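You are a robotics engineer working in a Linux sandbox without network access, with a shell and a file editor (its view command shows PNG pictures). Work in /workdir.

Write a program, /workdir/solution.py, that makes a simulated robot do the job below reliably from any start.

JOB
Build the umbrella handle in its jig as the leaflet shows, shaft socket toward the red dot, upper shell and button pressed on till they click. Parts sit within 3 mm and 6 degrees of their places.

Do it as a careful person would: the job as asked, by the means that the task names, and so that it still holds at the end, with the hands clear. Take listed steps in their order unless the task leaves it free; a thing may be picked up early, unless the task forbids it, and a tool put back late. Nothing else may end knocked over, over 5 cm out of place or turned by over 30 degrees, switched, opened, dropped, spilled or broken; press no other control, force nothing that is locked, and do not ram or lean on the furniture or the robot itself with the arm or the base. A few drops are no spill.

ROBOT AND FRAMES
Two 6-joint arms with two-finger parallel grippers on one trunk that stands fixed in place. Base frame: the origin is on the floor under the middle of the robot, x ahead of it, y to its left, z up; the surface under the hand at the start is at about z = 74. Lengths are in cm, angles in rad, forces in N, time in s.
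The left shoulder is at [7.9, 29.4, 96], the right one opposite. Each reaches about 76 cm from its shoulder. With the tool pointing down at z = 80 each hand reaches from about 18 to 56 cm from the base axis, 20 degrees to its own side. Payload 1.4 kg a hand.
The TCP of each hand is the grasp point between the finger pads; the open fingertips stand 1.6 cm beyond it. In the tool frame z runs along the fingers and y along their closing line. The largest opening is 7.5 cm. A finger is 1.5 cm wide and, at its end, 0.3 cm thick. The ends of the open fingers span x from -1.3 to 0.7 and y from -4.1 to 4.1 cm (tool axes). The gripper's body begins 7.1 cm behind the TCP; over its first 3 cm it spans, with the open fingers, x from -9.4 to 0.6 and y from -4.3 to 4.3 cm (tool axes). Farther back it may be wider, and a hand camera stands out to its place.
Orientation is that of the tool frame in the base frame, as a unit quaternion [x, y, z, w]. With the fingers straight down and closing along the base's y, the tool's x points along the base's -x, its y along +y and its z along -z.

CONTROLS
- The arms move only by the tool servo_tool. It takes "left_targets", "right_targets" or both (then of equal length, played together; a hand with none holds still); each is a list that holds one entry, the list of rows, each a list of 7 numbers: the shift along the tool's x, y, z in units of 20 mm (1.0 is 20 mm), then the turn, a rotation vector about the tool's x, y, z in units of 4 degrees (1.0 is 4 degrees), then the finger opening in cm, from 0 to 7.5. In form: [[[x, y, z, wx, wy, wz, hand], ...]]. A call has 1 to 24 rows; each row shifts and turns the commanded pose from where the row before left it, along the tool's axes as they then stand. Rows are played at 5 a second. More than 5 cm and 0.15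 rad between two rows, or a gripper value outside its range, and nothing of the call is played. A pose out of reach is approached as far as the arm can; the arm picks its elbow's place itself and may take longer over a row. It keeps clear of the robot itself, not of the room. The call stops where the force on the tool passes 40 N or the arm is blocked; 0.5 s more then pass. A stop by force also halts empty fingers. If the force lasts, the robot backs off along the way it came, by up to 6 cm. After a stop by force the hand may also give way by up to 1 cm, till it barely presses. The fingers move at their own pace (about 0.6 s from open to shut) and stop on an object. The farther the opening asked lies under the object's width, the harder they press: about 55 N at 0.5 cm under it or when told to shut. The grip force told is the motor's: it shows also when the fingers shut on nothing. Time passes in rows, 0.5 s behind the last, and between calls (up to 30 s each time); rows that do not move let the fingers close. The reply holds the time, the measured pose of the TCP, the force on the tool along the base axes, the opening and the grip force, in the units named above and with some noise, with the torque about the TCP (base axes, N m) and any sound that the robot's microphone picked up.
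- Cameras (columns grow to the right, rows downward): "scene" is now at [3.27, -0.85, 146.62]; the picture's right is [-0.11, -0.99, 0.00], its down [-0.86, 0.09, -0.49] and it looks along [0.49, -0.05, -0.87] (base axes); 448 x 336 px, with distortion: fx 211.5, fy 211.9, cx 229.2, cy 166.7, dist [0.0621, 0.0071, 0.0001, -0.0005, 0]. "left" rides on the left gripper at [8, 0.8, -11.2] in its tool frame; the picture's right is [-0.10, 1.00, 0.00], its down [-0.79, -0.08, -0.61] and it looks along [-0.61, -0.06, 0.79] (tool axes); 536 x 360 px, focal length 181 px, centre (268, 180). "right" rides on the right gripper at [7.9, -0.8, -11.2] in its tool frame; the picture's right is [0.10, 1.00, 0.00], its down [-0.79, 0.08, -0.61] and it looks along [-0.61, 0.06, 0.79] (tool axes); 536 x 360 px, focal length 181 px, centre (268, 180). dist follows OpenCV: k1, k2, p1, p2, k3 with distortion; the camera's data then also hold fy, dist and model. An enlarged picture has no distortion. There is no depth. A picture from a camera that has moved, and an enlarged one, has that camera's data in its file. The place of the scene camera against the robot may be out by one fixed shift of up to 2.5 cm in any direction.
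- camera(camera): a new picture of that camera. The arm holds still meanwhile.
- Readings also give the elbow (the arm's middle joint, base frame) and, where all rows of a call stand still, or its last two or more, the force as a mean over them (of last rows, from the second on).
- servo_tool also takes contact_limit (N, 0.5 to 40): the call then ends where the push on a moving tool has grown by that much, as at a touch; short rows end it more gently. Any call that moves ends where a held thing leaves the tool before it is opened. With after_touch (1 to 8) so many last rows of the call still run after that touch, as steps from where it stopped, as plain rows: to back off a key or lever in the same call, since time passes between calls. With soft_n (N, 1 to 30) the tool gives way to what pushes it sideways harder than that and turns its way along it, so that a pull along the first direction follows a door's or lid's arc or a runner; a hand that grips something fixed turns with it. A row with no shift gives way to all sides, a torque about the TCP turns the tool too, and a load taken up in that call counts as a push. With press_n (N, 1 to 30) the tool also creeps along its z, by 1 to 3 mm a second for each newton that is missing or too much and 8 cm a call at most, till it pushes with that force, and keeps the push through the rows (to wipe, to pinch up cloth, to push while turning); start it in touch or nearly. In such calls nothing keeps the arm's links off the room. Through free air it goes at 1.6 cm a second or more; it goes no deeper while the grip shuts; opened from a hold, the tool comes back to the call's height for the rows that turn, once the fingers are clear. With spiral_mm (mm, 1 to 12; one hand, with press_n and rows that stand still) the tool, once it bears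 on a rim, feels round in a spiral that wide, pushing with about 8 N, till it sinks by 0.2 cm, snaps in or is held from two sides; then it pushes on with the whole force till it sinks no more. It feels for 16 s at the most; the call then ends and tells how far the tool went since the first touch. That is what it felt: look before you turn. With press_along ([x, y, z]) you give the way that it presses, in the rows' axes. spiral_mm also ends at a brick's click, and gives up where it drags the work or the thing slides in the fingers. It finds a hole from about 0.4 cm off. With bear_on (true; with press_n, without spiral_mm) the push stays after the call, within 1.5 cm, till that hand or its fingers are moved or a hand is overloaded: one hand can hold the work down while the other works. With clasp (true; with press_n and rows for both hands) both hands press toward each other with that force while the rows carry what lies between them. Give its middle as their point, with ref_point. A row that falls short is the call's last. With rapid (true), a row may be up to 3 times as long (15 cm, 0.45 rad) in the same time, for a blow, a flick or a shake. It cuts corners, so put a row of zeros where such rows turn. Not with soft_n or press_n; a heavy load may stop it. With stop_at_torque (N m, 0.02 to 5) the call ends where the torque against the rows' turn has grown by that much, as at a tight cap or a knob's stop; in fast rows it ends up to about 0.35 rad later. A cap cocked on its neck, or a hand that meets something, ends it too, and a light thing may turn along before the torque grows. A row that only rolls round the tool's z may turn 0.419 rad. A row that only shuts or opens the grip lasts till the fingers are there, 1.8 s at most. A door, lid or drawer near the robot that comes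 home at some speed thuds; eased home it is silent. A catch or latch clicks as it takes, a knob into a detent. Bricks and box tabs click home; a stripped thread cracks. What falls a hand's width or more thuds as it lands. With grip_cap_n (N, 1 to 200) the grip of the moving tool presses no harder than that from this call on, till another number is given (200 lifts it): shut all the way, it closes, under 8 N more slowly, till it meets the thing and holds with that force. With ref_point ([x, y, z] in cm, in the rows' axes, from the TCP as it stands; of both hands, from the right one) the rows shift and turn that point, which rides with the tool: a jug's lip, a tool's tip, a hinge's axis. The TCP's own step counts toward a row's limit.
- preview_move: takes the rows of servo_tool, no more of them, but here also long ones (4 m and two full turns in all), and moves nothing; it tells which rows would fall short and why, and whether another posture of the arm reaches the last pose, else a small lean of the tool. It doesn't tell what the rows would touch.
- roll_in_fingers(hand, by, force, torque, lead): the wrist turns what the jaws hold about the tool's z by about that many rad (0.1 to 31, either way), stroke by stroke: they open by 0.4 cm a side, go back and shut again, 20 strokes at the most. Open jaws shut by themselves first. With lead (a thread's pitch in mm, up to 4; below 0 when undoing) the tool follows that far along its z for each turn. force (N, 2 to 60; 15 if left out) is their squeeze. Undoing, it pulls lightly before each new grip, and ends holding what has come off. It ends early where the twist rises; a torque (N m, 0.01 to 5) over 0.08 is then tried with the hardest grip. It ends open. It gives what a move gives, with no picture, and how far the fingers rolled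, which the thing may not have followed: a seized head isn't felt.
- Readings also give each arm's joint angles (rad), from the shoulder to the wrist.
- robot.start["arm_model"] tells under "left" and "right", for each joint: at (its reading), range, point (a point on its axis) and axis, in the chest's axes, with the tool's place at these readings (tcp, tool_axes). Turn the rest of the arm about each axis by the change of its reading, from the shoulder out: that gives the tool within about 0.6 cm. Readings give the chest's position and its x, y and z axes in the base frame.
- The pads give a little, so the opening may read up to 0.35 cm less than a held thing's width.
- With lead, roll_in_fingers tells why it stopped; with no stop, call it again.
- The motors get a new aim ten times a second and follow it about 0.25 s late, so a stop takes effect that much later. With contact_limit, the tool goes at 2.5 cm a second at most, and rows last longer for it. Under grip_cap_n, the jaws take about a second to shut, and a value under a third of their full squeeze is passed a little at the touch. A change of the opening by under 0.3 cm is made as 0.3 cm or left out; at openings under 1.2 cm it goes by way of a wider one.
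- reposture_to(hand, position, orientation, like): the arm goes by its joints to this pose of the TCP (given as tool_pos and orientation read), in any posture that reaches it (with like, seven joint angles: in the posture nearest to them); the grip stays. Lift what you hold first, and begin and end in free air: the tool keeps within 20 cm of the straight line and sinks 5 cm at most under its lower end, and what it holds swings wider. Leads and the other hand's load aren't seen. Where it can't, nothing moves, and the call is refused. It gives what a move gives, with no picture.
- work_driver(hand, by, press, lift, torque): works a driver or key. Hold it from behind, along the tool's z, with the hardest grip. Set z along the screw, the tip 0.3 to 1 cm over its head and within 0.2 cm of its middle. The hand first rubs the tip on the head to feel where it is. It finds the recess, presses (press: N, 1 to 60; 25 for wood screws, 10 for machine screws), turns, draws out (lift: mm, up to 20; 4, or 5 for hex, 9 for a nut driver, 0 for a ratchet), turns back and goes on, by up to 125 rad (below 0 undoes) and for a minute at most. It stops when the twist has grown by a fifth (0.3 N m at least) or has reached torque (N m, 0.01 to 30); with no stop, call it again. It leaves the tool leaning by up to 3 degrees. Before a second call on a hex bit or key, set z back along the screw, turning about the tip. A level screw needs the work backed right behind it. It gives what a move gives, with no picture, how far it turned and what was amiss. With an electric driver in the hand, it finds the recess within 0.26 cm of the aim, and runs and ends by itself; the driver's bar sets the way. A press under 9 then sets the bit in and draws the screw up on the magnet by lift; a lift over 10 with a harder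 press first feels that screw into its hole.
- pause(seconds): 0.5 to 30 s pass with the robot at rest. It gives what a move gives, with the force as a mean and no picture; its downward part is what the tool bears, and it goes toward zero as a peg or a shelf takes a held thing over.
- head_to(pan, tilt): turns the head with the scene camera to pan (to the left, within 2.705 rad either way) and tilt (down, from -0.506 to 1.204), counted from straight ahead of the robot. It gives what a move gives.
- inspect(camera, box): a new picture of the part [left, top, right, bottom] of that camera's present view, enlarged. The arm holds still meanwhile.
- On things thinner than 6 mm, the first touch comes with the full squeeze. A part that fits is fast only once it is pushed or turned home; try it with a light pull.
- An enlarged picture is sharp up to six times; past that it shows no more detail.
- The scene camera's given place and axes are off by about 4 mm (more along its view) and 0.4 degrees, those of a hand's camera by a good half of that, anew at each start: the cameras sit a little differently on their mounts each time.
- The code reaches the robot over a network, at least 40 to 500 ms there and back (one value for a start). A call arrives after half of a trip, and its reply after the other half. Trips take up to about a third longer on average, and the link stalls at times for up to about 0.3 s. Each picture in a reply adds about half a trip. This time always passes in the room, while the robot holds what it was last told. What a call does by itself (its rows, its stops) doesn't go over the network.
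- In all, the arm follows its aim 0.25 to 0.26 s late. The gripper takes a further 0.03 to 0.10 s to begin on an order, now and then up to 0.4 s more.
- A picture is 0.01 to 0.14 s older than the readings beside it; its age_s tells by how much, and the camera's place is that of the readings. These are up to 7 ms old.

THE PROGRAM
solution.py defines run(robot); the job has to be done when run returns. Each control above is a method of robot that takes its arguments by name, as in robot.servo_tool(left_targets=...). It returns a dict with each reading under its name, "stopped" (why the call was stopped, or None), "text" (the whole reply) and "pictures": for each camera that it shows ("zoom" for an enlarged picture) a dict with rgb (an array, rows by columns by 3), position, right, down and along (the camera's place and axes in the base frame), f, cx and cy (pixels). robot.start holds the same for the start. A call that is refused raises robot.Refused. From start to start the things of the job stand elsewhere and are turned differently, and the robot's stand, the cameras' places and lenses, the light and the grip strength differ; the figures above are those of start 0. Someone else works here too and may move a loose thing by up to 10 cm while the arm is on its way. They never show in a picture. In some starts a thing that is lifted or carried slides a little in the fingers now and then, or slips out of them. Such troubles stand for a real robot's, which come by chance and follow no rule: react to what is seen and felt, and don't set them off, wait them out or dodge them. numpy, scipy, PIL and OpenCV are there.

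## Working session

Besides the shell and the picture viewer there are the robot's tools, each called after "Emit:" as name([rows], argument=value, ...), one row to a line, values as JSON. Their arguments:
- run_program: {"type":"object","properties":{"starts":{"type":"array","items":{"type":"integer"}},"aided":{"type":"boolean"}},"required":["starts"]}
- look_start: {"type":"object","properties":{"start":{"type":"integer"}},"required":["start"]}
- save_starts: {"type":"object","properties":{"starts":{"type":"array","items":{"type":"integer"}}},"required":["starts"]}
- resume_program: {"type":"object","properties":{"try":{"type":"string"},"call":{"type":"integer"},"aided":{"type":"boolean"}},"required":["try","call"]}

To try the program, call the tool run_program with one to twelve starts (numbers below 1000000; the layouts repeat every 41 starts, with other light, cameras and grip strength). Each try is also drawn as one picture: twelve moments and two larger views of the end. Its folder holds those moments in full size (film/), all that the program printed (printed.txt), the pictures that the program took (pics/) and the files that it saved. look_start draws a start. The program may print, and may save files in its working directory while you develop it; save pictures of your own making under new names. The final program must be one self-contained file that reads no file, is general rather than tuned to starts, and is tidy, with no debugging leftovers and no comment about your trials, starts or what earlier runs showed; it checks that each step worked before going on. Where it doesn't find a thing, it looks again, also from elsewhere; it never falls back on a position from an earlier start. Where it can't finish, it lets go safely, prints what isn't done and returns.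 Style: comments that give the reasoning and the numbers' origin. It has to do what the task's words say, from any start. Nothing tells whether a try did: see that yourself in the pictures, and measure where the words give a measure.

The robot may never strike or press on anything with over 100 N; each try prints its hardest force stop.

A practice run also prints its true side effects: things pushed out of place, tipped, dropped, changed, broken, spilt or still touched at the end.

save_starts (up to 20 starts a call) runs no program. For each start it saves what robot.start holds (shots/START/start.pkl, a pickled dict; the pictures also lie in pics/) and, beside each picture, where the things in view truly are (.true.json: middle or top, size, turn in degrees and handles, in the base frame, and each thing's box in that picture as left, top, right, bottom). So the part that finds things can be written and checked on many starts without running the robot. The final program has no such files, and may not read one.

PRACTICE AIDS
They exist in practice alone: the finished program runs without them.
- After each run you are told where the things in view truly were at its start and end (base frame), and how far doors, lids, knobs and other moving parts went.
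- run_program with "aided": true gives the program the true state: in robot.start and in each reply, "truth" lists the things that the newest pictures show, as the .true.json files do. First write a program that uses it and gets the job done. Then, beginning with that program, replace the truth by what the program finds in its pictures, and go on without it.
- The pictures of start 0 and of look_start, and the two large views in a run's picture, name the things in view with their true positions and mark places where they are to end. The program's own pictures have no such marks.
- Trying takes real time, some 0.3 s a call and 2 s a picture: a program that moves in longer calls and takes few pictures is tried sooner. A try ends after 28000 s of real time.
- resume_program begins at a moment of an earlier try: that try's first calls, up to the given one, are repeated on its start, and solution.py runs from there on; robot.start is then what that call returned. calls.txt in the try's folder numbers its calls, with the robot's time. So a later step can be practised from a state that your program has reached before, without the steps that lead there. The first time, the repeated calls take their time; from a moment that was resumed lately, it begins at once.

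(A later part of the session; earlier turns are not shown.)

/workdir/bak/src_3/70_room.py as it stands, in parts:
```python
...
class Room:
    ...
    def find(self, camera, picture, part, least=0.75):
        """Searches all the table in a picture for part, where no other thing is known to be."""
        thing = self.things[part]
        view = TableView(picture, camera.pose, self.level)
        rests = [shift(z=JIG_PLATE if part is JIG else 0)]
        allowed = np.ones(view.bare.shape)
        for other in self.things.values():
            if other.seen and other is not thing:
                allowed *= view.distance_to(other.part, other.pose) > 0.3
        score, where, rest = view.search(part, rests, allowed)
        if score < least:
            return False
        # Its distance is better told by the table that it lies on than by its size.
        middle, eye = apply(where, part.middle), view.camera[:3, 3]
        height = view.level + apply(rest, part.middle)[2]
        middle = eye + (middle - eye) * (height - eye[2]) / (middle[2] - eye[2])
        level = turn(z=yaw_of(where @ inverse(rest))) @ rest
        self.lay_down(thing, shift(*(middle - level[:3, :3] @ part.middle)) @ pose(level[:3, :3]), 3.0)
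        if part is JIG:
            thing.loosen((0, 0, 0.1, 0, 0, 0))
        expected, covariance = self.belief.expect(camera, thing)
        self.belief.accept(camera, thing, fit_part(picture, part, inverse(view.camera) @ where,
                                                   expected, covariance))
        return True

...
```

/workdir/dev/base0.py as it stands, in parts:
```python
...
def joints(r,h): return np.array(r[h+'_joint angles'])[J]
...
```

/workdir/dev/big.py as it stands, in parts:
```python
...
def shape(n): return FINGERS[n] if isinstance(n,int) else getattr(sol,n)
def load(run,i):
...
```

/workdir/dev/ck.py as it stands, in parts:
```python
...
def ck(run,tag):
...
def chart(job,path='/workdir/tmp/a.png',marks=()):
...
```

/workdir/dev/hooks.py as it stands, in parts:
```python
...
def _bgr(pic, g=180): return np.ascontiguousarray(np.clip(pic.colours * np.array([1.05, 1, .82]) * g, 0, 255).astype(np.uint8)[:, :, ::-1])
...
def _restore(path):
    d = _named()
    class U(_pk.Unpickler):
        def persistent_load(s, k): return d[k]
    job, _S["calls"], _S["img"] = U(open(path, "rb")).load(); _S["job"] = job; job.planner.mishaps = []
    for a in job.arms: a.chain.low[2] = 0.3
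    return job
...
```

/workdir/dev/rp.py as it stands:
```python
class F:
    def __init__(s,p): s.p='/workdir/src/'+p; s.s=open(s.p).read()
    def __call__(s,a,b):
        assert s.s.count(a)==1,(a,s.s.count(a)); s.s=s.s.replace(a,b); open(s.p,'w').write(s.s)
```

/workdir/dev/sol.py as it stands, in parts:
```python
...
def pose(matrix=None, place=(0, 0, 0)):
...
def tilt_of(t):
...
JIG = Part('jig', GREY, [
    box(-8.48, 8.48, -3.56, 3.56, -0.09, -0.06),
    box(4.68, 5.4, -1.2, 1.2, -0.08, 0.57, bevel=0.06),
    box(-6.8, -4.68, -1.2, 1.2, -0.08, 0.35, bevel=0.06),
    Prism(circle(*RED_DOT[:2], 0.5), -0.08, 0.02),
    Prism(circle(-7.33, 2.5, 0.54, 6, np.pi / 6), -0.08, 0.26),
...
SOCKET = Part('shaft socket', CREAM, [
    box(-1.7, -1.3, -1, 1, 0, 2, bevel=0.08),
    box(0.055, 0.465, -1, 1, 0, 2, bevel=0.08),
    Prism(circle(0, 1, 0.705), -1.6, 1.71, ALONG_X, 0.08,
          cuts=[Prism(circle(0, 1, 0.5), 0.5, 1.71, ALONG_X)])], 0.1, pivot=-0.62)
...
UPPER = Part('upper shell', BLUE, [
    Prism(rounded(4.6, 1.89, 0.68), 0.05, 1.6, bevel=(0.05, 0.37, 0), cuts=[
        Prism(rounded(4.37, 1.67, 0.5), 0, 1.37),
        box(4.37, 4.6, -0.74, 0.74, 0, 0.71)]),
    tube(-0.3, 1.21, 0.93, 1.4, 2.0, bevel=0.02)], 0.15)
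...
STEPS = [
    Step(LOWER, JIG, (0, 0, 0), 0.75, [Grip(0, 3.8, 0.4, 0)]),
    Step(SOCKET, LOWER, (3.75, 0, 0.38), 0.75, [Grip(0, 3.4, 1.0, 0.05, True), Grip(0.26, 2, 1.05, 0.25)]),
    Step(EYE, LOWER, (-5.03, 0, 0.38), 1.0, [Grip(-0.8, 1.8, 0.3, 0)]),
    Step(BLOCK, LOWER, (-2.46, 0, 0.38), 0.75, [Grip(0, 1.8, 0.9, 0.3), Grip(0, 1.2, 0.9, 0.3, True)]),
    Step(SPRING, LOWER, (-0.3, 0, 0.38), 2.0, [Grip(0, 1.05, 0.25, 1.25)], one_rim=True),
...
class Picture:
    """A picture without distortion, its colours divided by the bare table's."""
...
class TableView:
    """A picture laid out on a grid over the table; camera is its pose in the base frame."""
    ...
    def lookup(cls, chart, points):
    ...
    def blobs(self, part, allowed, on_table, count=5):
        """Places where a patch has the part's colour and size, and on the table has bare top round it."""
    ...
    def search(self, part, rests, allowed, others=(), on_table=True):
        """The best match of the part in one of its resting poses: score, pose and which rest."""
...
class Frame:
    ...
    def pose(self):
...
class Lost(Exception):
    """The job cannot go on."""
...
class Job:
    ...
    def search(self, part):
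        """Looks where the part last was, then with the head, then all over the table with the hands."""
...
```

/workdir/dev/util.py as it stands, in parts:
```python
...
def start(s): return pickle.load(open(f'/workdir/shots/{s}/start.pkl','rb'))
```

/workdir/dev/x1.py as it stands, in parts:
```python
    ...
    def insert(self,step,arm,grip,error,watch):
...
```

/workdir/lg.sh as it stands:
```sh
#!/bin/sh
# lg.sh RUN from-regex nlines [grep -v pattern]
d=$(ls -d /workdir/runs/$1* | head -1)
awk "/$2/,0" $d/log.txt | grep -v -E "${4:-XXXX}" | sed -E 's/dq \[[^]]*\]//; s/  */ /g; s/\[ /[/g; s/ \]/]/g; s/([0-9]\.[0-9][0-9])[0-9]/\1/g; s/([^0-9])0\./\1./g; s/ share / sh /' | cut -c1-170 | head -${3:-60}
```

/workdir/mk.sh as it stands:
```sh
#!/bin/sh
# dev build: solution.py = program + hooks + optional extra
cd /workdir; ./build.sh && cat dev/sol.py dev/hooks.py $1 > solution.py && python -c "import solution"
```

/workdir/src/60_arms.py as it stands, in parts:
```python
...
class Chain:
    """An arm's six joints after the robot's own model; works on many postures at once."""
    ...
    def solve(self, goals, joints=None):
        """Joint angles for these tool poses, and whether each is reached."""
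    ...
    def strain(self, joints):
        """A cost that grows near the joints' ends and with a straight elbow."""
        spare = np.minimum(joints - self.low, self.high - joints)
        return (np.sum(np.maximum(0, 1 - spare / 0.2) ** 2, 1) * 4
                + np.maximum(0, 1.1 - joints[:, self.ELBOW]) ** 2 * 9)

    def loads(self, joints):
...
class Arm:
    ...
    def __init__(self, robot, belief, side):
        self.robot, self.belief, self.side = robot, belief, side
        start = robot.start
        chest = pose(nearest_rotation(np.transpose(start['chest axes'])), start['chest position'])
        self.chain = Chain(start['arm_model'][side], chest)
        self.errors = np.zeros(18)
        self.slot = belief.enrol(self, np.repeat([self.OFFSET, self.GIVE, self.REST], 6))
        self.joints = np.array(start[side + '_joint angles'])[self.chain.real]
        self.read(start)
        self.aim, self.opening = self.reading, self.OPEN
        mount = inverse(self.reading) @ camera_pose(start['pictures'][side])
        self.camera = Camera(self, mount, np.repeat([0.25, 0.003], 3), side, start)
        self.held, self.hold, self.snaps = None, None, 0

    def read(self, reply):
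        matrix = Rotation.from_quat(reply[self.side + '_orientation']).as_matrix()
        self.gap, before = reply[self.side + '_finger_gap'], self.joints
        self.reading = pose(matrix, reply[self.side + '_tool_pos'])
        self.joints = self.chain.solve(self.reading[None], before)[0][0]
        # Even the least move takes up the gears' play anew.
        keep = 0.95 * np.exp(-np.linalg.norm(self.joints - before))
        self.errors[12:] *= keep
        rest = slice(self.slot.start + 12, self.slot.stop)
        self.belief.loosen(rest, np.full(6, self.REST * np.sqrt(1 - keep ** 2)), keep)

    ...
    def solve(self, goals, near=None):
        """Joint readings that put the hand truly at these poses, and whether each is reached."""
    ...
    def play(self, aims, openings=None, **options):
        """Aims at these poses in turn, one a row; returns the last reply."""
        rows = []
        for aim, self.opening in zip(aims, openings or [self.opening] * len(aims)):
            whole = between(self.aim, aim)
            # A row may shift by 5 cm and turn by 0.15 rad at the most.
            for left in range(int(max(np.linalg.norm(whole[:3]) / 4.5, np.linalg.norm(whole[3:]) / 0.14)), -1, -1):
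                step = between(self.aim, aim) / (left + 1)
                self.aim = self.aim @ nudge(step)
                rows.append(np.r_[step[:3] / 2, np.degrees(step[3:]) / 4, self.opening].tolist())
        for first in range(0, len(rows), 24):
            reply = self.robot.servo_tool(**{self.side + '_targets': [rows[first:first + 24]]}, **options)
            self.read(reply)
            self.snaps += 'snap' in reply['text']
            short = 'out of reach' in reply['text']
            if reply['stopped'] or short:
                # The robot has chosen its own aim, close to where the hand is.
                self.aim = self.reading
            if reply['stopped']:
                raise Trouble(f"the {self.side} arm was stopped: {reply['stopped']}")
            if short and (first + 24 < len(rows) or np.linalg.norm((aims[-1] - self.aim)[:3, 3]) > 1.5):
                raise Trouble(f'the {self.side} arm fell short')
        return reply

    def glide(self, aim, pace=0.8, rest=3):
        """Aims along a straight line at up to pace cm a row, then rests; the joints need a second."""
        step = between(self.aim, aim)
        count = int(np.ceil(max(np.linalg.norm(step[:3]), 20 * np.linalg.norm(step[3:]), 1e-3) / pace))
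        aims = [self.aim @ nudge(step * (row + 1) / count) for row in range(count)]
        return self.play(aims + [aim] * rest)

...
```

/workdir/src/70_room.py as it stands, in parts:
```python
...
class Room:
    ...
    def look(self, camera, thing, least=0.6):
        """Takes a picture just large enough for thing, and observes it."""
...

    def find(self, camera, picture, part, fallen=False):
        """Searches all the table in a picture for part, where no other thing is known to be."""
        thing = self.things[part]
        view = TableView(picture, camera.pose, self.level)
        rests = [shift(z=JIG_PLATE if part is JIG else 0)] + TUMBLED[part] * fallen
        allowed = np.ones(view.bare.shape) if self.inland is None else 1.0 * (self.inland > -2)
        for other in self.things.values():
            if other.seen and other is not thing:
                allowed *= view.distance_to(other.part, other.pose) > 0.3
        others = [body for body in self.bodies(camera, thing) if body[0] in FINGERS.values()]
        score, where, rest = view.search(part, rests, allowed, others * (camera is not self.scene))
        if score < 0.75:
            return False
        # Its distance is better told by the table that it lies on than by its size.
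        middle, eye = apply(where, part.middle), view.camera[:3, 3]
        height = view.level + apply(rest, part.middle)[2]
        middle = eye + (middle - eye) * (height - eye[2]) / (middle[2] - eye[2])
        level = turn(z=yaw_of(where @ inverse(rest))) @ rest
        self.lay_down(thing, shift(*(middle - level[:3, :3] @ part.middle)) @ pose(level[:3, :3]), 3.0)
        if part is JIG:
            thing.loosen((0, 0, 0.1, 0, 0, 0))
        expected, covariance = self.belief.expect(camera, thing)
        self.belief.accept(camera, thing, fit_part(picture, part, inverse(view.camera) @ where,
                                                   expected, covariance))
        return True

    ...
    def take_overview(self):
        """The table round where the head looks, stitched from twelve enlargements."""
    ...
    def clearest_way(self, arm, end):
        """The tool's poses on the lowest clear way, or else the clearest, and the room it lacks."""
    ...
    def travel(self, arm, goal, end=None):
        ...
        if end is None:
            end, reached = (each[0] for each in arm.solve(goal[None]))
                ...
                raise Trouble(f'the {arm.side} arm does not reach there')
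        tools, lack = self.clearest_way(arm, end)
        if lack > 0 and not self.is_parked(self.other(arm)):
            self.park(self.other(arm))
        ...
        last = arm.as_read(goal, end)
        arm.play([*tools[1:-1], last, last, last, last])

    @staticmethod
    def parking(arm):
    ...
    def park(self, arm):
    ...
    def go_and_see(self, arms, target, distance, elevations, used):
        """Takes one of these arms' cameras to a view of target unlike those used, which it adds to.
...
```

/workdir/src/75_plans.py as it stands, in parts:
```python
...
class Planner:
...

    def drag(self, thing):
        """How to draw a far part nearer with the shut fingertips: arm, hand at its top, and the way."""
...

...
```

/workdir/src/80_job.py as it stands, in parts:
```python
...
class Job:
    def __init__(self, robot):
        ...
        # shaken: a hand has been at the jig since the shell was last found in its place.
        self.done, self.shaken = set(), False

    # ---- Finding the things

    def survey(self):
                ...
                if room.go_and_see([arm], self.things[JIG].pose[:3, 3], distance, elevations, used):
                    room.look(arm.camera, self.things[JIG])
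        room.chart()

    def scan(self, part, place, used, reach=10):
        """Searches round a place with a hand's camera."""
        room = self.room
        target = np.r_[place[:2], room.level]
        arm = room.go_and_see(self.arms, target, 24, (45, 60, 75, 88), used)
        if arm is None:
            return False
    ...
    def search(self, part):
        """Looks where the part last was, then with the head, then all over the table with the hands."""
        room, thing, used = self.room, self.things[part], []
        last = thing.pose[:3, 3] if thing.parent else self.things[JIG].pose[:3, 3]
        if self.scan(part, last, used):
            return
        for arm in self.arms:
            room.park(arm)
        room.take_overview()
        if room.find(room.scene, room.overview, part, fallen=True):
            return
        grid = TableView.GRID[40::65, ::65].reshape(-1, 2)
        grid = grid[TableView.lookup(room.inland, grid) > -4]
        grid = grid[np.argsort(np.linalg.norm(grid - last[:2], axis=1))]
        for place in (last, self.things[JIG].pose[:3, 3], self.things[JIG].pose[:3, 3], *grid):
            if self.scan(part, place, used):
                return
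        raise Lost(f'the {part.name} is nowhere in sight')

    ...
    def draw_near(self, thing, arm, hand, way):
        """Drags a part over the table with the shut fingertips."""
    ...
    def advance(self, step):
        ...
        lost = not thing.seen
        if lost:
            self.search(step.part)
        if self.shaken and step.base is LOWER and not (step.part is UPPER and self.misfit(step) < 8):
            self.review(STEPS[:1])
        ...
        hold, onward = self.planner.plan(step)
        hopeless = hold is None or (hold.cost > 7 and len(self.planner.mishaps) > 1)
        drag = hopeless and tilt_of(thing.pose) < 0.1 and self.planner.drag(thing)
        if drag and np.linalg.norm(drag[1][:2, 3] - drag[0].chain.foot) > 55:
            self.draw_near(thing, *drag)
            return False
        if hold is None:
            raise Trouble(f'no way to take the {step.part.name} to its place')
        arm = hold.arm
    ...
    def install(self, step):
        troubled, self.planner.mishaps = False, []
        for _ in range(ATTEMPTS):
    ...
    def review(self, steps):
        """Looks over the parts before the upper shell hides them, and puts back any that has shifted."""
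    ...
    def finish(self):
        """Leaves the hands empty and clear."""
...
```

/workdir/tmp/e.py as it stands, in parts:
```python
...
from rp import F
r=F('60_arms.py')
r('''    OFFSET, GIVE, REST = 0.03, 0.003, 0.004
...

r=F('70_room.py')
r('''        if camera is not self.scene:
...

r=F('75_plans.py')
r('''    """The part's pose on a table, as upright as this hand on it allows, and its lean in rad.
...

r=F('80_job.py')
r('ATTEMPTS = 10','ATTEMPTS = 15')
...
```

```bash
cd /workdir; ./mk.sh; ./lg.sh 032_start66 '^. 269 ' 40 ' gl |recover|plan'; rm -f tmp/a.png; cat > tmp/t1.py <<'P'
import sys; sys.path.insert(0,'/workdir/dev')
from ck import *
job=ck('032_start66',4)
im=chart(job); ov=S._bgr(job.room.overview)
ov=cv2.resize(ov,None,fx=0.7,fy=0.7,interpolation=cv2.INTER_AREA)
im=cv2.resize(im,None,fx=ov.shape[1]/im.shape[1],fy=ov.shape[1]/im.shape[1])
cv2.imwrite('/workdir/tmp/a.png',np.vstack([ov,im]))
print({p.name:(t.seen,t.pose[:3,3].round(1)) for p,t in job.things.items()})
P
python tmp/t1.py
```

```text
2328 lines
[269 476.4] grip 2.45 gap 2.48 moved [. .01 -.01]
[270 476.4] #129 right spring BAD sup .38 col .63 sh 1.00 chi 11.8 d 17 off [-1.27 .69 .55] [.1 -.8 -.3] 
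[271 476.4] #130 right spring BAD sup .45 col .72 sh 1.00 chi 30.5 d 17 off [-1.87 1.64 .21] [-.8 -3.1 -.5] 
[271 476.4] << TROUBLE in pick the spring is not where it was
[273 480.4] >> search spring
[273 480.4] >> scan spring
[273 480.4] >> travel right [54.8 -22.8 86.9]
[275 486.6] grip 7.5 gap 7.49 moved [-.1 -.05 -.04]
[276 486.6] >> find right spring
[276 486.6] << find False
[276 486.6] << scan False
[278 497.0] >> take_overview 
[290 497.0] >> find scene spring
[290 497.0] << find True
[290 497.0] misfit spring 163.83 [36.43 -17.93 -.95] [89.1 17. 16.9]
[290 497.0] >> finish 
{'jig': (True, array([43.6, 18.3, 75.1])), 'leaflet': (True, array([51.1, 25.5, 74. ])), 'lower shell': (True, array([43.6, 18.3, 75.1])), 'shaft socket': (True, array([46.2, 15.6, 75.5])), 'strap eye': (True, array([40. , 21.9, 75.5])), 'lock block': (True, array([41.8, 20. , 75.6])), 'spring': (False, array([0., 0., 0.])), 'catch': (True, array([45.4,  4.5, 74.2])), 'upper shell': (True, array([55.7,  7.1, 74.2])), 'button': (True, array([67.6,  1.5, 74.2]))}
```

View /workdir/tmp/a.png

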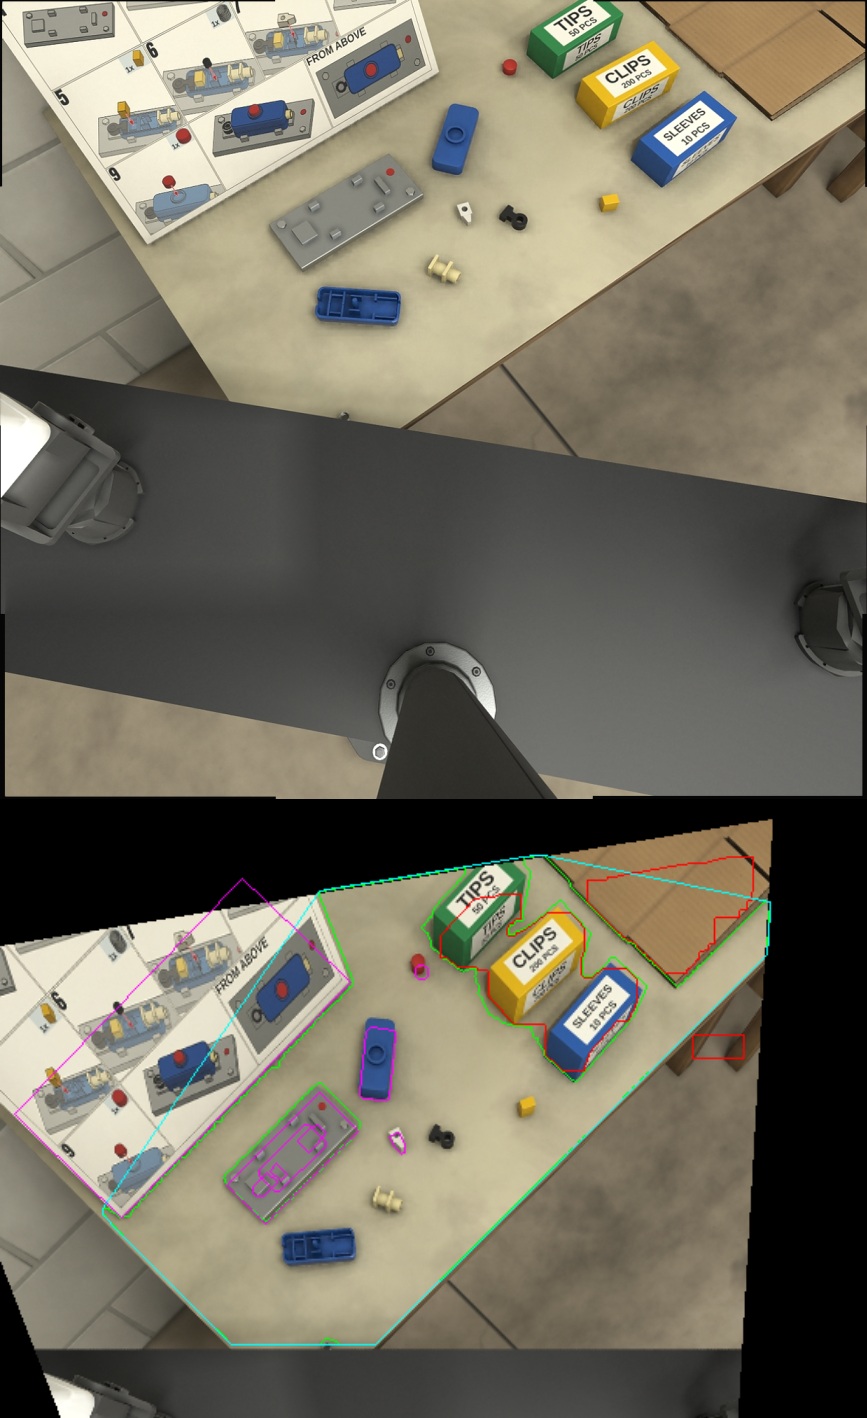

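```bash
cd /workdir; python - <<'P'
import sys; sys.path.insert(0,'dev')
from rp import F
r=F('60_arms.py')
r('''                + np.maximum(0, 1.1 - joints[:, self.ELBOW]) ** 2 * 9)
''','''                + np.maximum(0, (1.1, 0.85) - joints[:, [self.ELBOW]]) ** 2 @ (9, 60))
''')
r("self.aim, self.opening = self.reading, self.OPEN","self.aim, self.aim_known, self.opening = self.reading, True, self.OPEN")
r('''        self.gap, before = reply[self.side + '_finger_gap'], self.joints
''','''        self.gap, self.angles, before = reply[self.side + '_finger_gap'], reply[self.side + '_joint angles'], self.joints
''')
r('''                # The robot has chosen its own aim, close to where the hand is.
                self.aim = self.reading
''','''                # The robot has chosen its own aim, within a centimetre or two of the hand.
                self.aim, self.aim_known = self.reading, False
''')
r('''    def glide(self, aim, pace=0.8, rest=3):''','''    def reset_aim(self):
        """Rows only shift the robot's aim; after a stop this sets it outright. For free air only."""
        if self.aim_known:
            return
        try:
            self.read(self.robot.reposture_to(
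                hand=self.side, position=self.aim[:3, 3].tolist(), like=list(self.angles),
                orientation=Rotation.from_matrix(self.aim[:3, :3]).as_quat().tolist()))
            self.aim_known = True
        except self.robot.Refused:
            # It is tried again at the next halt.
            pass

    def glide(self, aim, pace=0.8, rest=3):''')
r=F('70_room.py')
r('''        tools, lack = self.clearest_way(arm, end)
        if lack > 0 and not''','''        arm.reset_aim()
        tools, lack = self.clearest_way(arm, end)
        if lack > 0 and not''')
r('''        arm.play([*tools[1:-1], last, last, last, last])
''','''        arm.play([*tools[1:-1], last, last, last, last])
        arm.reset_aim()
''')
r("allowed = np.ones(view.bare.shape) if self.inland is None else 1.0 * (self.inland > -2)",
  "allowed = np.ones(view.bare.shape) if self.inland is None else 1.0 * (self.inland > -2) * (self.clutter > 0.5)")
r=F('80_job.py')
r('''        self.done, self.shaken = set(), False
''','''        self.done, self.shaken = set(), False
        # The views that the present step's searches have used; a new search should differ.
        self.views = []
''')
r('''    def scan(self, part, place, used, reach=10):
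        """Searches round a place with a hand's camera."""
        room = self.room
        target = np.r_[place[:2], room.level]
        arm = room.go_and_see(self.arms, target, 24, (45, 60, 75, 88), used)
''','''    def scan(self, part, place, reach=10):
        """Searches round a place with a hand's camera."""
        room = self.room
        target = np.r_[place[:2], room.level]
        arm = room.go_and_see(self.arms, target, 24, (45, 60, 75, 88), self.views)
''')
r('''        room, thing, used = self.room, self.things[part], []
        last = thing.pose[:3, 3] if thing.parent else self.things[JIG].pose[:3, 3]
        if self.scan(part, last, used):
            return
        for arm in self.arms:
            room.park(arm)
        room.take_overview()
        if room.find(room.scene, room.overview, part, fallen=True):
            return
        grid = TableView.GRID[40::65, ::65].reshape(-1, 2)
        grid = grid[TableView.lookup(room.inland, grid) > -4]
        grid = grid[np.argsort(np.linalg.norm(grid - last[:2], axis=1))]
        for place in (last, self.things[JIG].pose[:3, 3], self.things[JIG].pose[:3, 3], *grid):
            if self.scan(part, place, used):
                return
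''','''        room, thing, jig = self.room, self.things[part], self.things[JIG].pose[:3, 3]
        last = thing.pose[:3, 3] if thing.parent else jig
        if self.scan(part, last):
            return
        for arm in self.arms:
            room.park(arm)
        room.take_overview()
        # From that far a letter on a box can pass for a small part, so the head only gives a hint.
        hints = [thing.pose[:3, 3]] if room.find(room.scene, room.overview, part, fallen=True) else []
        thing.seen = False
        # Places 13 cm apart; those that the head does not see well come first.
        grid = TableView.GRID[40::65, ::65].reshape(-1, 2)
        grid = grid[TableView.lookup(room.inland, grid) > -4]
        grid = grid[np.argsort(np.linalg.norm(grid - last[:2], axis=1) + 3 * TableView.lookup(room.free, grid))]
        for place in (*hints, last, jig, jig, *grid, *hints, *grid):
            if self.scan(part, place):
                return
''')
r('''        hopeless = hold is None or (hold.cost > 7 and len(self.planner.mishaps) > 1)
        drag = hopeless and tilt_of(thing.pose) < 0.1 and self.planner.drag(thing)
        if drag and np.linalg.norm(drag[1][:2, 3] - drag[0].chain.foot) > 55:
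            self.draw_near(thing, *drag)
            return False
        if hold is None:
''','''        drag = self.planner.is_too_far(thing, hold) and self.planner.drag(thing)
        if drag:
            self.draw_near(thing, *drag)
            return False
        if hold is None:
            thing.seen = False
''')
r("troubled, self.planner.mishaps = False, []","troubled, self.planner.mishaps, self.views = False, [], []")
r=F('75_plans.py')
r('''    def drag(self, thing):''','''    def is_too_far(self, thing, hold):
        """Whether a part had better be drawn nearer than taken with this hold, if there is one."""
        away = min(np.linalg.norm(thing.pose[:2, 3] - arm.chain.foot) for arm in self.room.arms)
        if away < 55 or tilt_of(thing.pose) > 0.1:
            return False
        if hold is None or (hold.cost > 7 and len(self.mishaps) > 1):
            return True
        return hold.arm.solve((thing.pose @ hold.hand)[None])[0][0, Chain.ELBOW] < 0.78

    def drag(self, thing):''')
s=open('dev/hooks.py').read()
s=s.replace("for a in job.arms: a.chain.low[2] = 0.3","job.views = []\n    for a in job.arms: a.chain.low[2] = 0.3; a.aim_known = getattr(a, 'aim_known', True)")
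open('dev/hooks.py','w').write(s)
P
cat dev/x5.py; cat > dev/x5.py <<'P'
import glob as _g
def _custom(robot):
    # resume from the checkpoint whose clock matches: RES maps clock -> (run, step)
    for run, k, call in RES:
        t = [l for l in open(_g.glob(f'/workdir/runs/{run}')[0] + '/calls.txt') if l.startswith(f'{call} ')]
        job = _restore(_g.glob(f'/workdir/runs/{run}/ck_{k}_{call}.pkl')[0])
        if all(np.linalg.norm(a.reading[:3, 3] - robot.start[a.side + '_tool_pos']) < 0.5 for a in job.arms if a.side + '_tool_pos' in robot.start) and abs(float(t[0].split()[1]) - robot.start.get('clock', float(t[0].split()[1]))) < 5: break
    else: raise SystemExit('no checkpoint')
    print('resumed', run, k, call)
    try:
        for step in STEPS[k:k + NSTEPS]:
            if step.part is UPPER and step is not STEPS[k]: job.review(STEPS[:6])
            job.install(step)
    except (Trouble, Lost) as e: print('Giving up', e)
    job.finish(); print('done', [s.part.name for s in STEPS if s in job.done])
P
cat > res.sh <<'P'
#!/bin/sh
# res.sh NSTEPS run:step ... : dev build that resumes from checkpoints; prints the calls to resume at
cd /workdir; n=$1; shift; R=""
for a in "$@"; do run=${a%%:*}; k=${a##*:}; f=$(ls runs/$run/ck_${k}_*.pkl | sort -t_ -k4 -n | head -1); c=${f##*_}; c=${c%.pkl}; R="$R('$run',$k,$c),"; echo "$run call $c"; done
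(cat dev/x5.py; echo "RES=[$R]; NSTEPS=$n"; [ -f dev/xx.py ] && cat dev/xx.py) > tmp/xr.py; ./mk.sh tmp/xr.py
P
chmod +x res.sh; ./res.sh 1 032_start66:4 032_start78:1
```

```text
def _custom(robot):
    job=_restore('/workdir/runs/024_start6/ck_6_343.pkl'); _S['terr']=1
    for step in STEPS[6:]: job.install(step)
032_start66 call 245
032_start78 call 107
2356 lines
```

Emit:
resume_program(try="032_start66", call=245)

```text
start 66: the program ran to its end; ended at 622 s after 96 calls; force stops 0; side effects: none; picture: runs/034_start66/film.png
truly, at the start (base frame, cm): blue lower shell middle [32.2, 14.3, 75.2], turned -85.0 degrees; cream shaft socket middle [37.9, 5.5, 75.0], turned -109.0 degrees; white catch middle [45.9, 4.3, 74.5], turned -153.0 degrees; yellow lock block middle [49.9, -12.0, 74.8], turned 20.0 degrees; black strap eye middle [46.3, -1.4, 74.5], turned 62.0 degrees; blue upper shell middle [56.2, 7.0, 75.0], turned -6.0 degrees; red button middle [68.4, 1.8, 74.6], turned 162.0 degrees; leaflet middle [57.9, 32.1, 87.3], turned -44.0 degrees
truly, at the end (base frame, cm): blue lower shell middle [44.2, 18.1, 76.2], turned -45.0 degrees; cream shaft socket middle [46.9, 15.4, 76.4], turned -45.0 degrees; steel spring middle [44.0, 18.4, 75.8], turned -41.0 degrees; white catch middle [45.9, 4.3, 74.5], turned -153.0 degrees; yellow lock block middle [42.5, 19.9, 76.2], turned 135.0 degrees; black strap eye middle [40.7, 21.7, 75.9], turned -45.0 degrees; blue upper shell middle [56.2, 7.0, 75.0], turned -6.0 degrees
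truly, parts that move: small brown carton left bottom flap turns from 90 (shut) to 0 (open) degrees: 0 at the start, 0 to 0 on the way, 0 at the end; small brown carton front bottom flap turns from 90 (shut) to 0 (open) degrees: 0 at the start, 0 to 0 on the way, 0 at the end; small brown carton left wall turns from 90 (shut) to 0 (open) degrees: 2 at the start, 2 to 2 on the way, 2 at the end; small brown carton left top flap turns from 90 (shut) to 0 (open) degrees: 0 at the start, 0 to 0 on the way, 0 at the end; small brown carton front top flap turns from 90 (shut) to 0 (open) degrees: 0 at the start, 0 to 0 on the way, 0 at the end
resumed 032_start66 4 245
spring: the spring is not where it was
done ['lower shell', 'shaft socket', 'strap eye', 'lock block', 'spring']
calls 341 clock 622 real 273 cpu 26
```

Emit:
resume_program(try="032_start78", call=107)

```text
start 78: the program ran to its end; ended at 632 s after 162 calls; force stops 0; side effects: none; picture: runs/035_start78/film.png
truly, at the start (base frame, cm): blue lower shell middle [47.4, 18.9, 75.2], turned -115.0 degrees; cream shaft socket middle [74.8, -8.4, 75.0], turned -30.0 degrees; steel spring middle [30.3, 9.2, 74.4], turned -80.0 degrees; white catch middle [43.6, 6.4, 74.5], turned -3.0 degrees; yellow lock block middle [36.2, 11.9, 74.8], turned -133.0 degrees; black strap eye middle [56.4, -17.6, 74.5], turned -125.0 degrees; blue upper shell middle [59.6, -7.8, 75.0], turned -177.0 degrees; red button middle [37.1, 16.5, 74.6], turned -136.0 degrees; leaflet middle [75.2, 23.9, 87.3], turned -47.0 degrees
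truly, at the end (base frame, cm): blue lower shell middle [58.4, 11.0, 76.2], turned -45.0 degrees; cream shaft socket middle [61.0, 8.3, 76.4], turned -45.0 degrees; steel spring middle [30.3, 9.2, 74.4], turned -80.0 degrees; white catch middle [43.6, 6.4, 74.5], turned -3.0 degrees; yellow lock block middle [36.2, 11.9, 74.8], turned -133.0 degrees; black strap eye middle [56.4, -17.6, 74.5], turned -125.0 degrees; blue upper shell middle [59.6, -7.8, 75.0], turned -177.0 degrees; red button middle [37.1, 16.5, 74.6], turned -136.0 degrees
truly, parts that move: small brown carton left bottom flap turns from 90 (shut) to 0 (open) degrees: 0 at the start, 0 to 0 on the way, 0 at the end; small brown carton front bottom flap turns from 90 (shut) to 0 (open) degrees: 0 at the start, 0 to 0 on the way, 0 at the end; small brown carton left wall turns from 90 (shut) to 0 (open) degrees: 2 at the start, 2 to 2 on the way, 2 at the end; small brown carton left top flap turns from 90 (shut) to 0 (open) degrees: 0 at the start, 0 to 0 on the way, 0 at the end; small brown carton front top flap turns from 90 (shut) to 0 (open) degrees: 0 at the start, 0 to 0 on the way, 0 at the end
resumed 032_start78 1 107
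done ['lower shell', 'shaft socket']
calls 269 clock 632 real 464 cpu 109
```

```bash
cd /workdir; ./sm.sh 034; ./sm.sh 035; ./lg.sh 034_start66 '>> search' 75 ' gl |watch rel|grip [0-9]|>> find|>> scan|<< scan' | cut -c1-125; ./lg.sh 035_start78 '>> search' 400 ' gl |watch rel|grip [0-9]|>> find|>> scan|<< scan|#|way' | cut -c1-125 | head -30
```

```text
== 034_start66
245 |4|;245 search spring;281 pick the spring is not where it was;283 search spring;
== 035_start78
107 |1|;107 search shaft socket;139 draw_near shaft socket right [74.3 -8.6 77.2];194 set_down shaft socket right;
[245 .0] >> search spring
[245 .0] >> travel left [38.5 8.7 82.5]
[248 424.7] << find False
[249 424.7] #127 left jig ok sup .98 col .89 sh .58 chi .6 d 20 off [.05 -.06 .05] [-. -.2 .] 
[250 424.7] #128 left spring BAD sup .57 col .51 sh .95 chi 1.0 d 21 off [-1.49 -.95 .82] [-1. 1. .2] 
[250 424.7] << find_on_jig False
[253 445.0] >> take_overview 
[265 445.0] << find True
[265 445.0] >> travel left [54.1 -10.9 83.4]
[269 466.4] << find False
[269 466.4] >> travel left [44.4 14.6 87.3]
[272 477.2] << find True
[272 477.2] misfit spring 100.53 [-13.85 -20.96 -1.37] [.2 . 45.2]
[272 477.2] >> plan spring
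[272 477.2] >> pick spring right w1.05 grip pitch 45 cost 3.0
[275 493.0] >> travel right [19.4 13.3 80.]
[280 510.7] #129 right spring BAD sup .45 col .17 sh 1.00 chi 8.6 d 15 off [.85 .71 -.24] [.7 -.3 1.9] 
[281 510.7] #130 right spring BAD sup .45 col .18 sh 1.00 chi 5.8 d 15 off [.34 .77 -.59] [-.4 -.5 -1.7] 
[281 510.7] << TROUBLE in pick the spring is not where it was
[281 510.7] >> recover spring
[283 514.9] >> search spring
[283 514.9] >> travel right [27.9 9.5 83.2]
[287 525.3] << find True
[287 525.3] misfit spring 93.16 [-8.07 -21.84 -1.38] [.2 . 46.5]
[287 525.3] >> plan spring
[287 525.3] >> pick spring left w1.05 grip pitch -15 cost .5
[290 541.0] >> travel left [22.3 8.7 80.1]
[295 557.4] #131 left spring ok sup .85 col .76 sh 1.00 chi .8 d 18 off [-.06 -.26 .39] [-.3 -.1 .1] 
[295 557.4] >> is_reversed left spring
[295 557.4] << is_reversed False
[297 560.1] #132 left spring ok sup .87 col .65 sh 1.00 chi .5 d 16 off [-.07 .09 .54] [-.1 . .1] 
[299 562.6] #133 left spring ok sup .82 col .56 sh 1.00 chi .4 d 14 off [-.06 .12 .59] [-.1 -.1 .4] 
[301 564.5] #134 left spring ok sup .85 col .53 sh 1.00 chi .2 d 14 off [-.06 .16 .63] [-.1 -. -.1] 
[303 566.5] #135 left spring ok sup .65 col .59 sh 1.00 chi .1 d 14 off [-.02 .04 .22] [-. -. .2] 
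[304 568.8] servo_tool left {'grip_cap_n': 40} [] pos [22.34, 7.42, 75.98] F [.11, -.1, .22] gap .98 35.5
[307 571.6] #136 left spring ok sup .93 col .41 sh .72 chi 4.3 d 15 off [.08 -.16 .02] [-1.6 -1.3 .1] 
[307 571.6] >> place spring left
[307 571.6] >> travel left [43.2 18.4 81.1]
[310 581.0] #137 left spring ok sup .90 col .70 sh .74 chi .6 d 15 off [.01 -.05 -.22] [.6 .7 .] 
[311 581.0] #138 left jig ok sup .87 col .71 sh .77 chi .7 d 18 off [-.02 .09 .04] [. -.1 .2] 
[312 581.0] #139 left lower shell ok sup .89 col .70 sh .63 chi .9 d 18 off [.00 .04 .00] [-. -. .2] 
[312 581.0] #140 left spring ok sup .92 col .68 sh .73 chi .4 d 15 off [.03 -.07 -.28] [.2 .2 .2] 
[314 584.5] #141 left lower shell ok sup .89 col .68 sh .63 chi .3 d 18 off [-.00 -.00 -.02] [. . .] 
[314 584.5] #142 left spring ok sup .96 col .72 sh .73 chi .1 d 15 off [.03 -.08 -.27] [-.1 -. -.2] 
[316 586.5] #143 left lower shell ok sup .91 col .67 sh .61 chi .1 d 18 off [-.00 -.00 -.00] [. . .] 
[316 586.5] #144 left spring ok sup .80 col .47 sh .82 chi 1.0 d 14 off [-.11 .30 1.04] [.2 .3 -.2] 
[318 588.6] #145 left lower shell ok sup .90 col .65 sh .60 chi .1 d 17 off [.00 -.00 .00] [. -. .] 
[318 588.6] #146 left spring ok sup .86 col .68 sh .73 chi .2 d 15 off [.02 -.07 -.26] [-.1 -.1 -.] 
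[320 590.5] #147 left lower shell ok sup .93 col .63 sh .59 chi .1 d 17 off [.01 -.00 -.00] [. -. -.] 
[320 590.5] #148 left spring ok sup .89 col .66 sh .72 chi .4 d 15 off [.03 -.10 -.35] [-.2 -. .1] 
[322 592.5] #149 left lower shell ok sup .90 col .64 sh .60 chi .2 d 17 off [-.02 .00 -.00] [. . .] 
[322 592.5] #150 left spring ok sup .90 col .65 sh .72 chi .0 d 15 off [.03 -.07 -.26] [-.1 . .2] 
[324 594.4] #151 left lower shell ok sup .88 col .63 sh .63 chi .4 d 17 off [.03 -.02 .01] [-. -. -.1] 
[324 594.4] #152 left spring ok sup .88 col .66 sh .66 chi .1 d 15 off [.03 -.08 -.32] [-. . -.] 
[326 596.4] #153 left lower shell ok sup .88 col .64 sh .61 chi .2 d 17 off [-.01 .00 -.01] [-. . .] 
[326 596.4] #154 left spring ok sup .90 col .67 sh .67 chi .1 d 15 off [.03 -.08 -.29] [. -. -.] 
[328 598.4] #155 left lower shell ok sup .88 col .61 sh .62 chi 1.0 d 17 off [.04 -.04 .01] [-. -. -.1] 
[328 598.4] #156 left spring ok sup .91 col .67 sh .72 chi .1 d 15 off [.03 -.08 -.28] [.1 -.1 -.1] 
[330 600.3] #157 left lower shell ok sup .87 col .62 sh .62 chi 1.0 d 17 off [-.00 -.04 -.00] [-. . -.1] 
[330 600.3] #158 left spring ok sup .87 col .65 sh .72 chi .3 d 15 off [.01 -.03 -.10] [.1 .2 -.1] 
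[333 605.0] << lower .0
[334 605.0] #159 left lower shell ok sup .86 col .61 sh .63 chi .2 d 16 off [.03 -.02 .02] [. -. -.] 
[334 605.0] #160 left spring ok sup .74 col .51 sh .68 chi 2.6 d 14 off [-.09 .24 .78] [-.3 -. .2] 
[334 605.0] >> let_go left
[337 610.4] >> check_seat spring left
[338 610.4] #161 left jig ok sup .92 col .71 sh .73 chi .3 d 19 off [.04 .00 .05] [-. -.1 -.] 
[339 610.4] #162 left lower shell ok sup .91 col .69 sh .64 chi .2 d 19 off [.00 . .00] [. . -.] 
[339 610.4] #163 left spring ok sup .78 col .51 sh .66 chi 1.6 d 18 off [-.09 .18 .44] [.1 .5 -.5] 
[339 610.4] misfit spring .34 [-.01 .08 -.06] [.3 .5 -30.5]
[339 610.4] << check_seat True
[339 610.4] >> finish 
[107 .0] >> search shaft socket
[107 .0] >> travel left [53.5 10.9 86.4]
[110 251.5] << find False
[112 251.5] << find_on_jig False
[114 288.3] >> take_overview 
[126 288.3] << find False
[126 288.3] >> travel left [55.5 13.9 86.4]
[129 308.6] << find False
[131 308.6] << find_on_jig False
[131 308.6] >> travel left [55.7 14.8 86.1]
[134 345.9] << find False
[136 345.9] << find_on_jig False
[136 345.9] >> travel left [50.5 2.4 81.4]
[139 382.8] << find True
[139 382.8] misfit shaft socket 89.02 [22.16 -1.97 -1.46] [.3 .1 12.8]
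[139 382.8] >> plan shaft socket
[139 382.8] >> draw_near shaft socket right [74.3 -8.6 77.2]
[142 402.8] >> travel right [74.3 -8.6 80.2]
[148 423.0] servo_tool right {'grip_cap_n': 40} [] pos [75.18, -8.95, 82.27] F [-1.11, -.05, -.25] gap .0 39.9
[171 449.6] << lower .0
[177 462.5] >> plan shaft socket
[177 462.5] >> pick shaft socket right w3.4 LOOSE pitch 47 cost 3.4
[177 462.5] >> travel right [65.5 -13.1 78.5]
[181 476.1] >> is_reversed right shaft socket
[182 476.1] << is_reversed False
[191 489.8] servo_tool right {'grip_cap_n': 40} [] pos [68.96, -10.47, 77.55] F [2.18, .62, .81] gap 3.35 36.7
[194 493.1] >> set_down shaft socket right
[194 493.1] >> travel right [53.7 . 78.2]
[208 523.3] << lower .0
[208 523.3] >> let_go right
```

```bash
cd /workdir; rm -f tmp/a.png; cat > tmp/t1.py <<'P'
import sys; sys.path.insert(0,'/workdir/dev')
from ck import *
import pickle
job=ck('032_start78',1)
ov=S._bgr(job.room.overview); print(ov.shape)
ov=cv2.resize(ov[:620],None,fx=0.75,fy=0.75,interpolation=cv2.INTER_AREA)
d=pickle.load(open('/workdir/runs/034_start66/ov/129.pkl','rb'))
im=S._bgr(Picture(d['col'],d['f'],d['c'])); im2=cv2.imread('/workdir/runs/034_start66/ov/129.jpg')
low=np.zeros((360,ov.shape[1],3),np.uint8); low[:,:536]=im[:360]; low[:,540:900]=im2
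cv2.imwrite('/workdir/tmp/a.png',np.vstack([ov,low]))
room=job.room
view=TableView(room.overview,room.scene.pose,room.level)
allowed=1.0*(room.inland>-2)*(room.clutter>0.5)
print(view.blobs(SOCKET,allowed,True), [TableView.lookup(c,np.array([[74.8,-8.4]])) for c in (room.inland,room.clutter,room.free)])
s,w,_=view.search(SOCKET,[np.eye(4)],allowed); print(s,w[:3,3])
P
python tmp/t1.py
```

```text
(1136, 1233, 3)
[array([ 74. , -14.8]), array([ 78.6, -13.2]), array([ 72.4, -20.6]), array([84.4, -6.2]), array([71.8, -8.2])] [array([18.949], dtype=float32), array([6.791], dtype=float32), array([0.], dtype=float32)]
0.6993534213590517 [72.704 -8.665 74.437]
```

View /workdir/tmp/a.png

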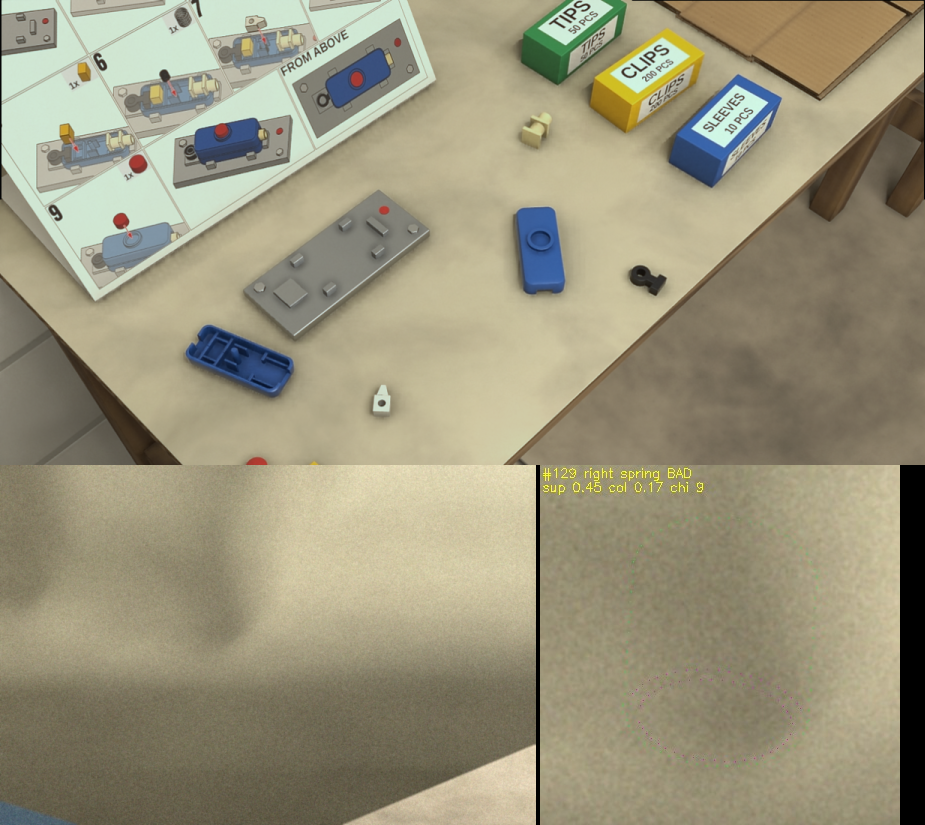

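```bash
cd /workdir; python - <<'P'
import sys; sys.path.insert(0,'dev')
from rp import F
r=F('70_room.py')
r("def find(self, camera, picture, part, fallen=False):","def find(self, camera, picture, part, fallen=False, least=0.75):")
r("        if score < 0.75:\n            return False\n        # Its distance","        if score < least:\n            return False\n        # Its distance")
r=F('80_job.py')
r('''                    room.look(arm.camera, self.things[JIG])
        room.chart()
''','''                    room.look(arm.camera, self.things[JIG])
        room.chart()
        # A part that has not been seen could be run over.
        for step in STEPS:
            if not self.things[step.part].seen:
                self.search(step.part)
''')
r('''        """Looks where the part last was, then with the head, then all over the table with the hands."""''',
  '''        """Looks where the part last was, then with the head, then all over with the hands; true if found."""''')
r('''        if self.scan(part, last):
            return
''','''        if thing.parent and self.scan(part, last):
            return True
''')
r("room.find(room.scene, room.overview, part, fallen=True) else []","room.find(room.scene, room.overview, part, True, 0.5) else []")
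r('''        for place in (*hints, last, jig, jig, *grid, *hints, *grid):
            if self.scan(part, place):
                return
        raise Lost(f'the {part.name} is nowhere in sight')
''','''        return any(self.scan(part, place) for place in (*hints, last, jig, jig, *grid, *hints, *grid))
''')
r('''        if lost:
            self.search(step.part)
''','''        if lost and not self.search(step.part):
            raise Lost(f'the {step.part.name} is nowhere in sight')
''')
P
./mk.sh; rm -rf runs/03[1-5]*/pics
```

```text
2357 lines
```

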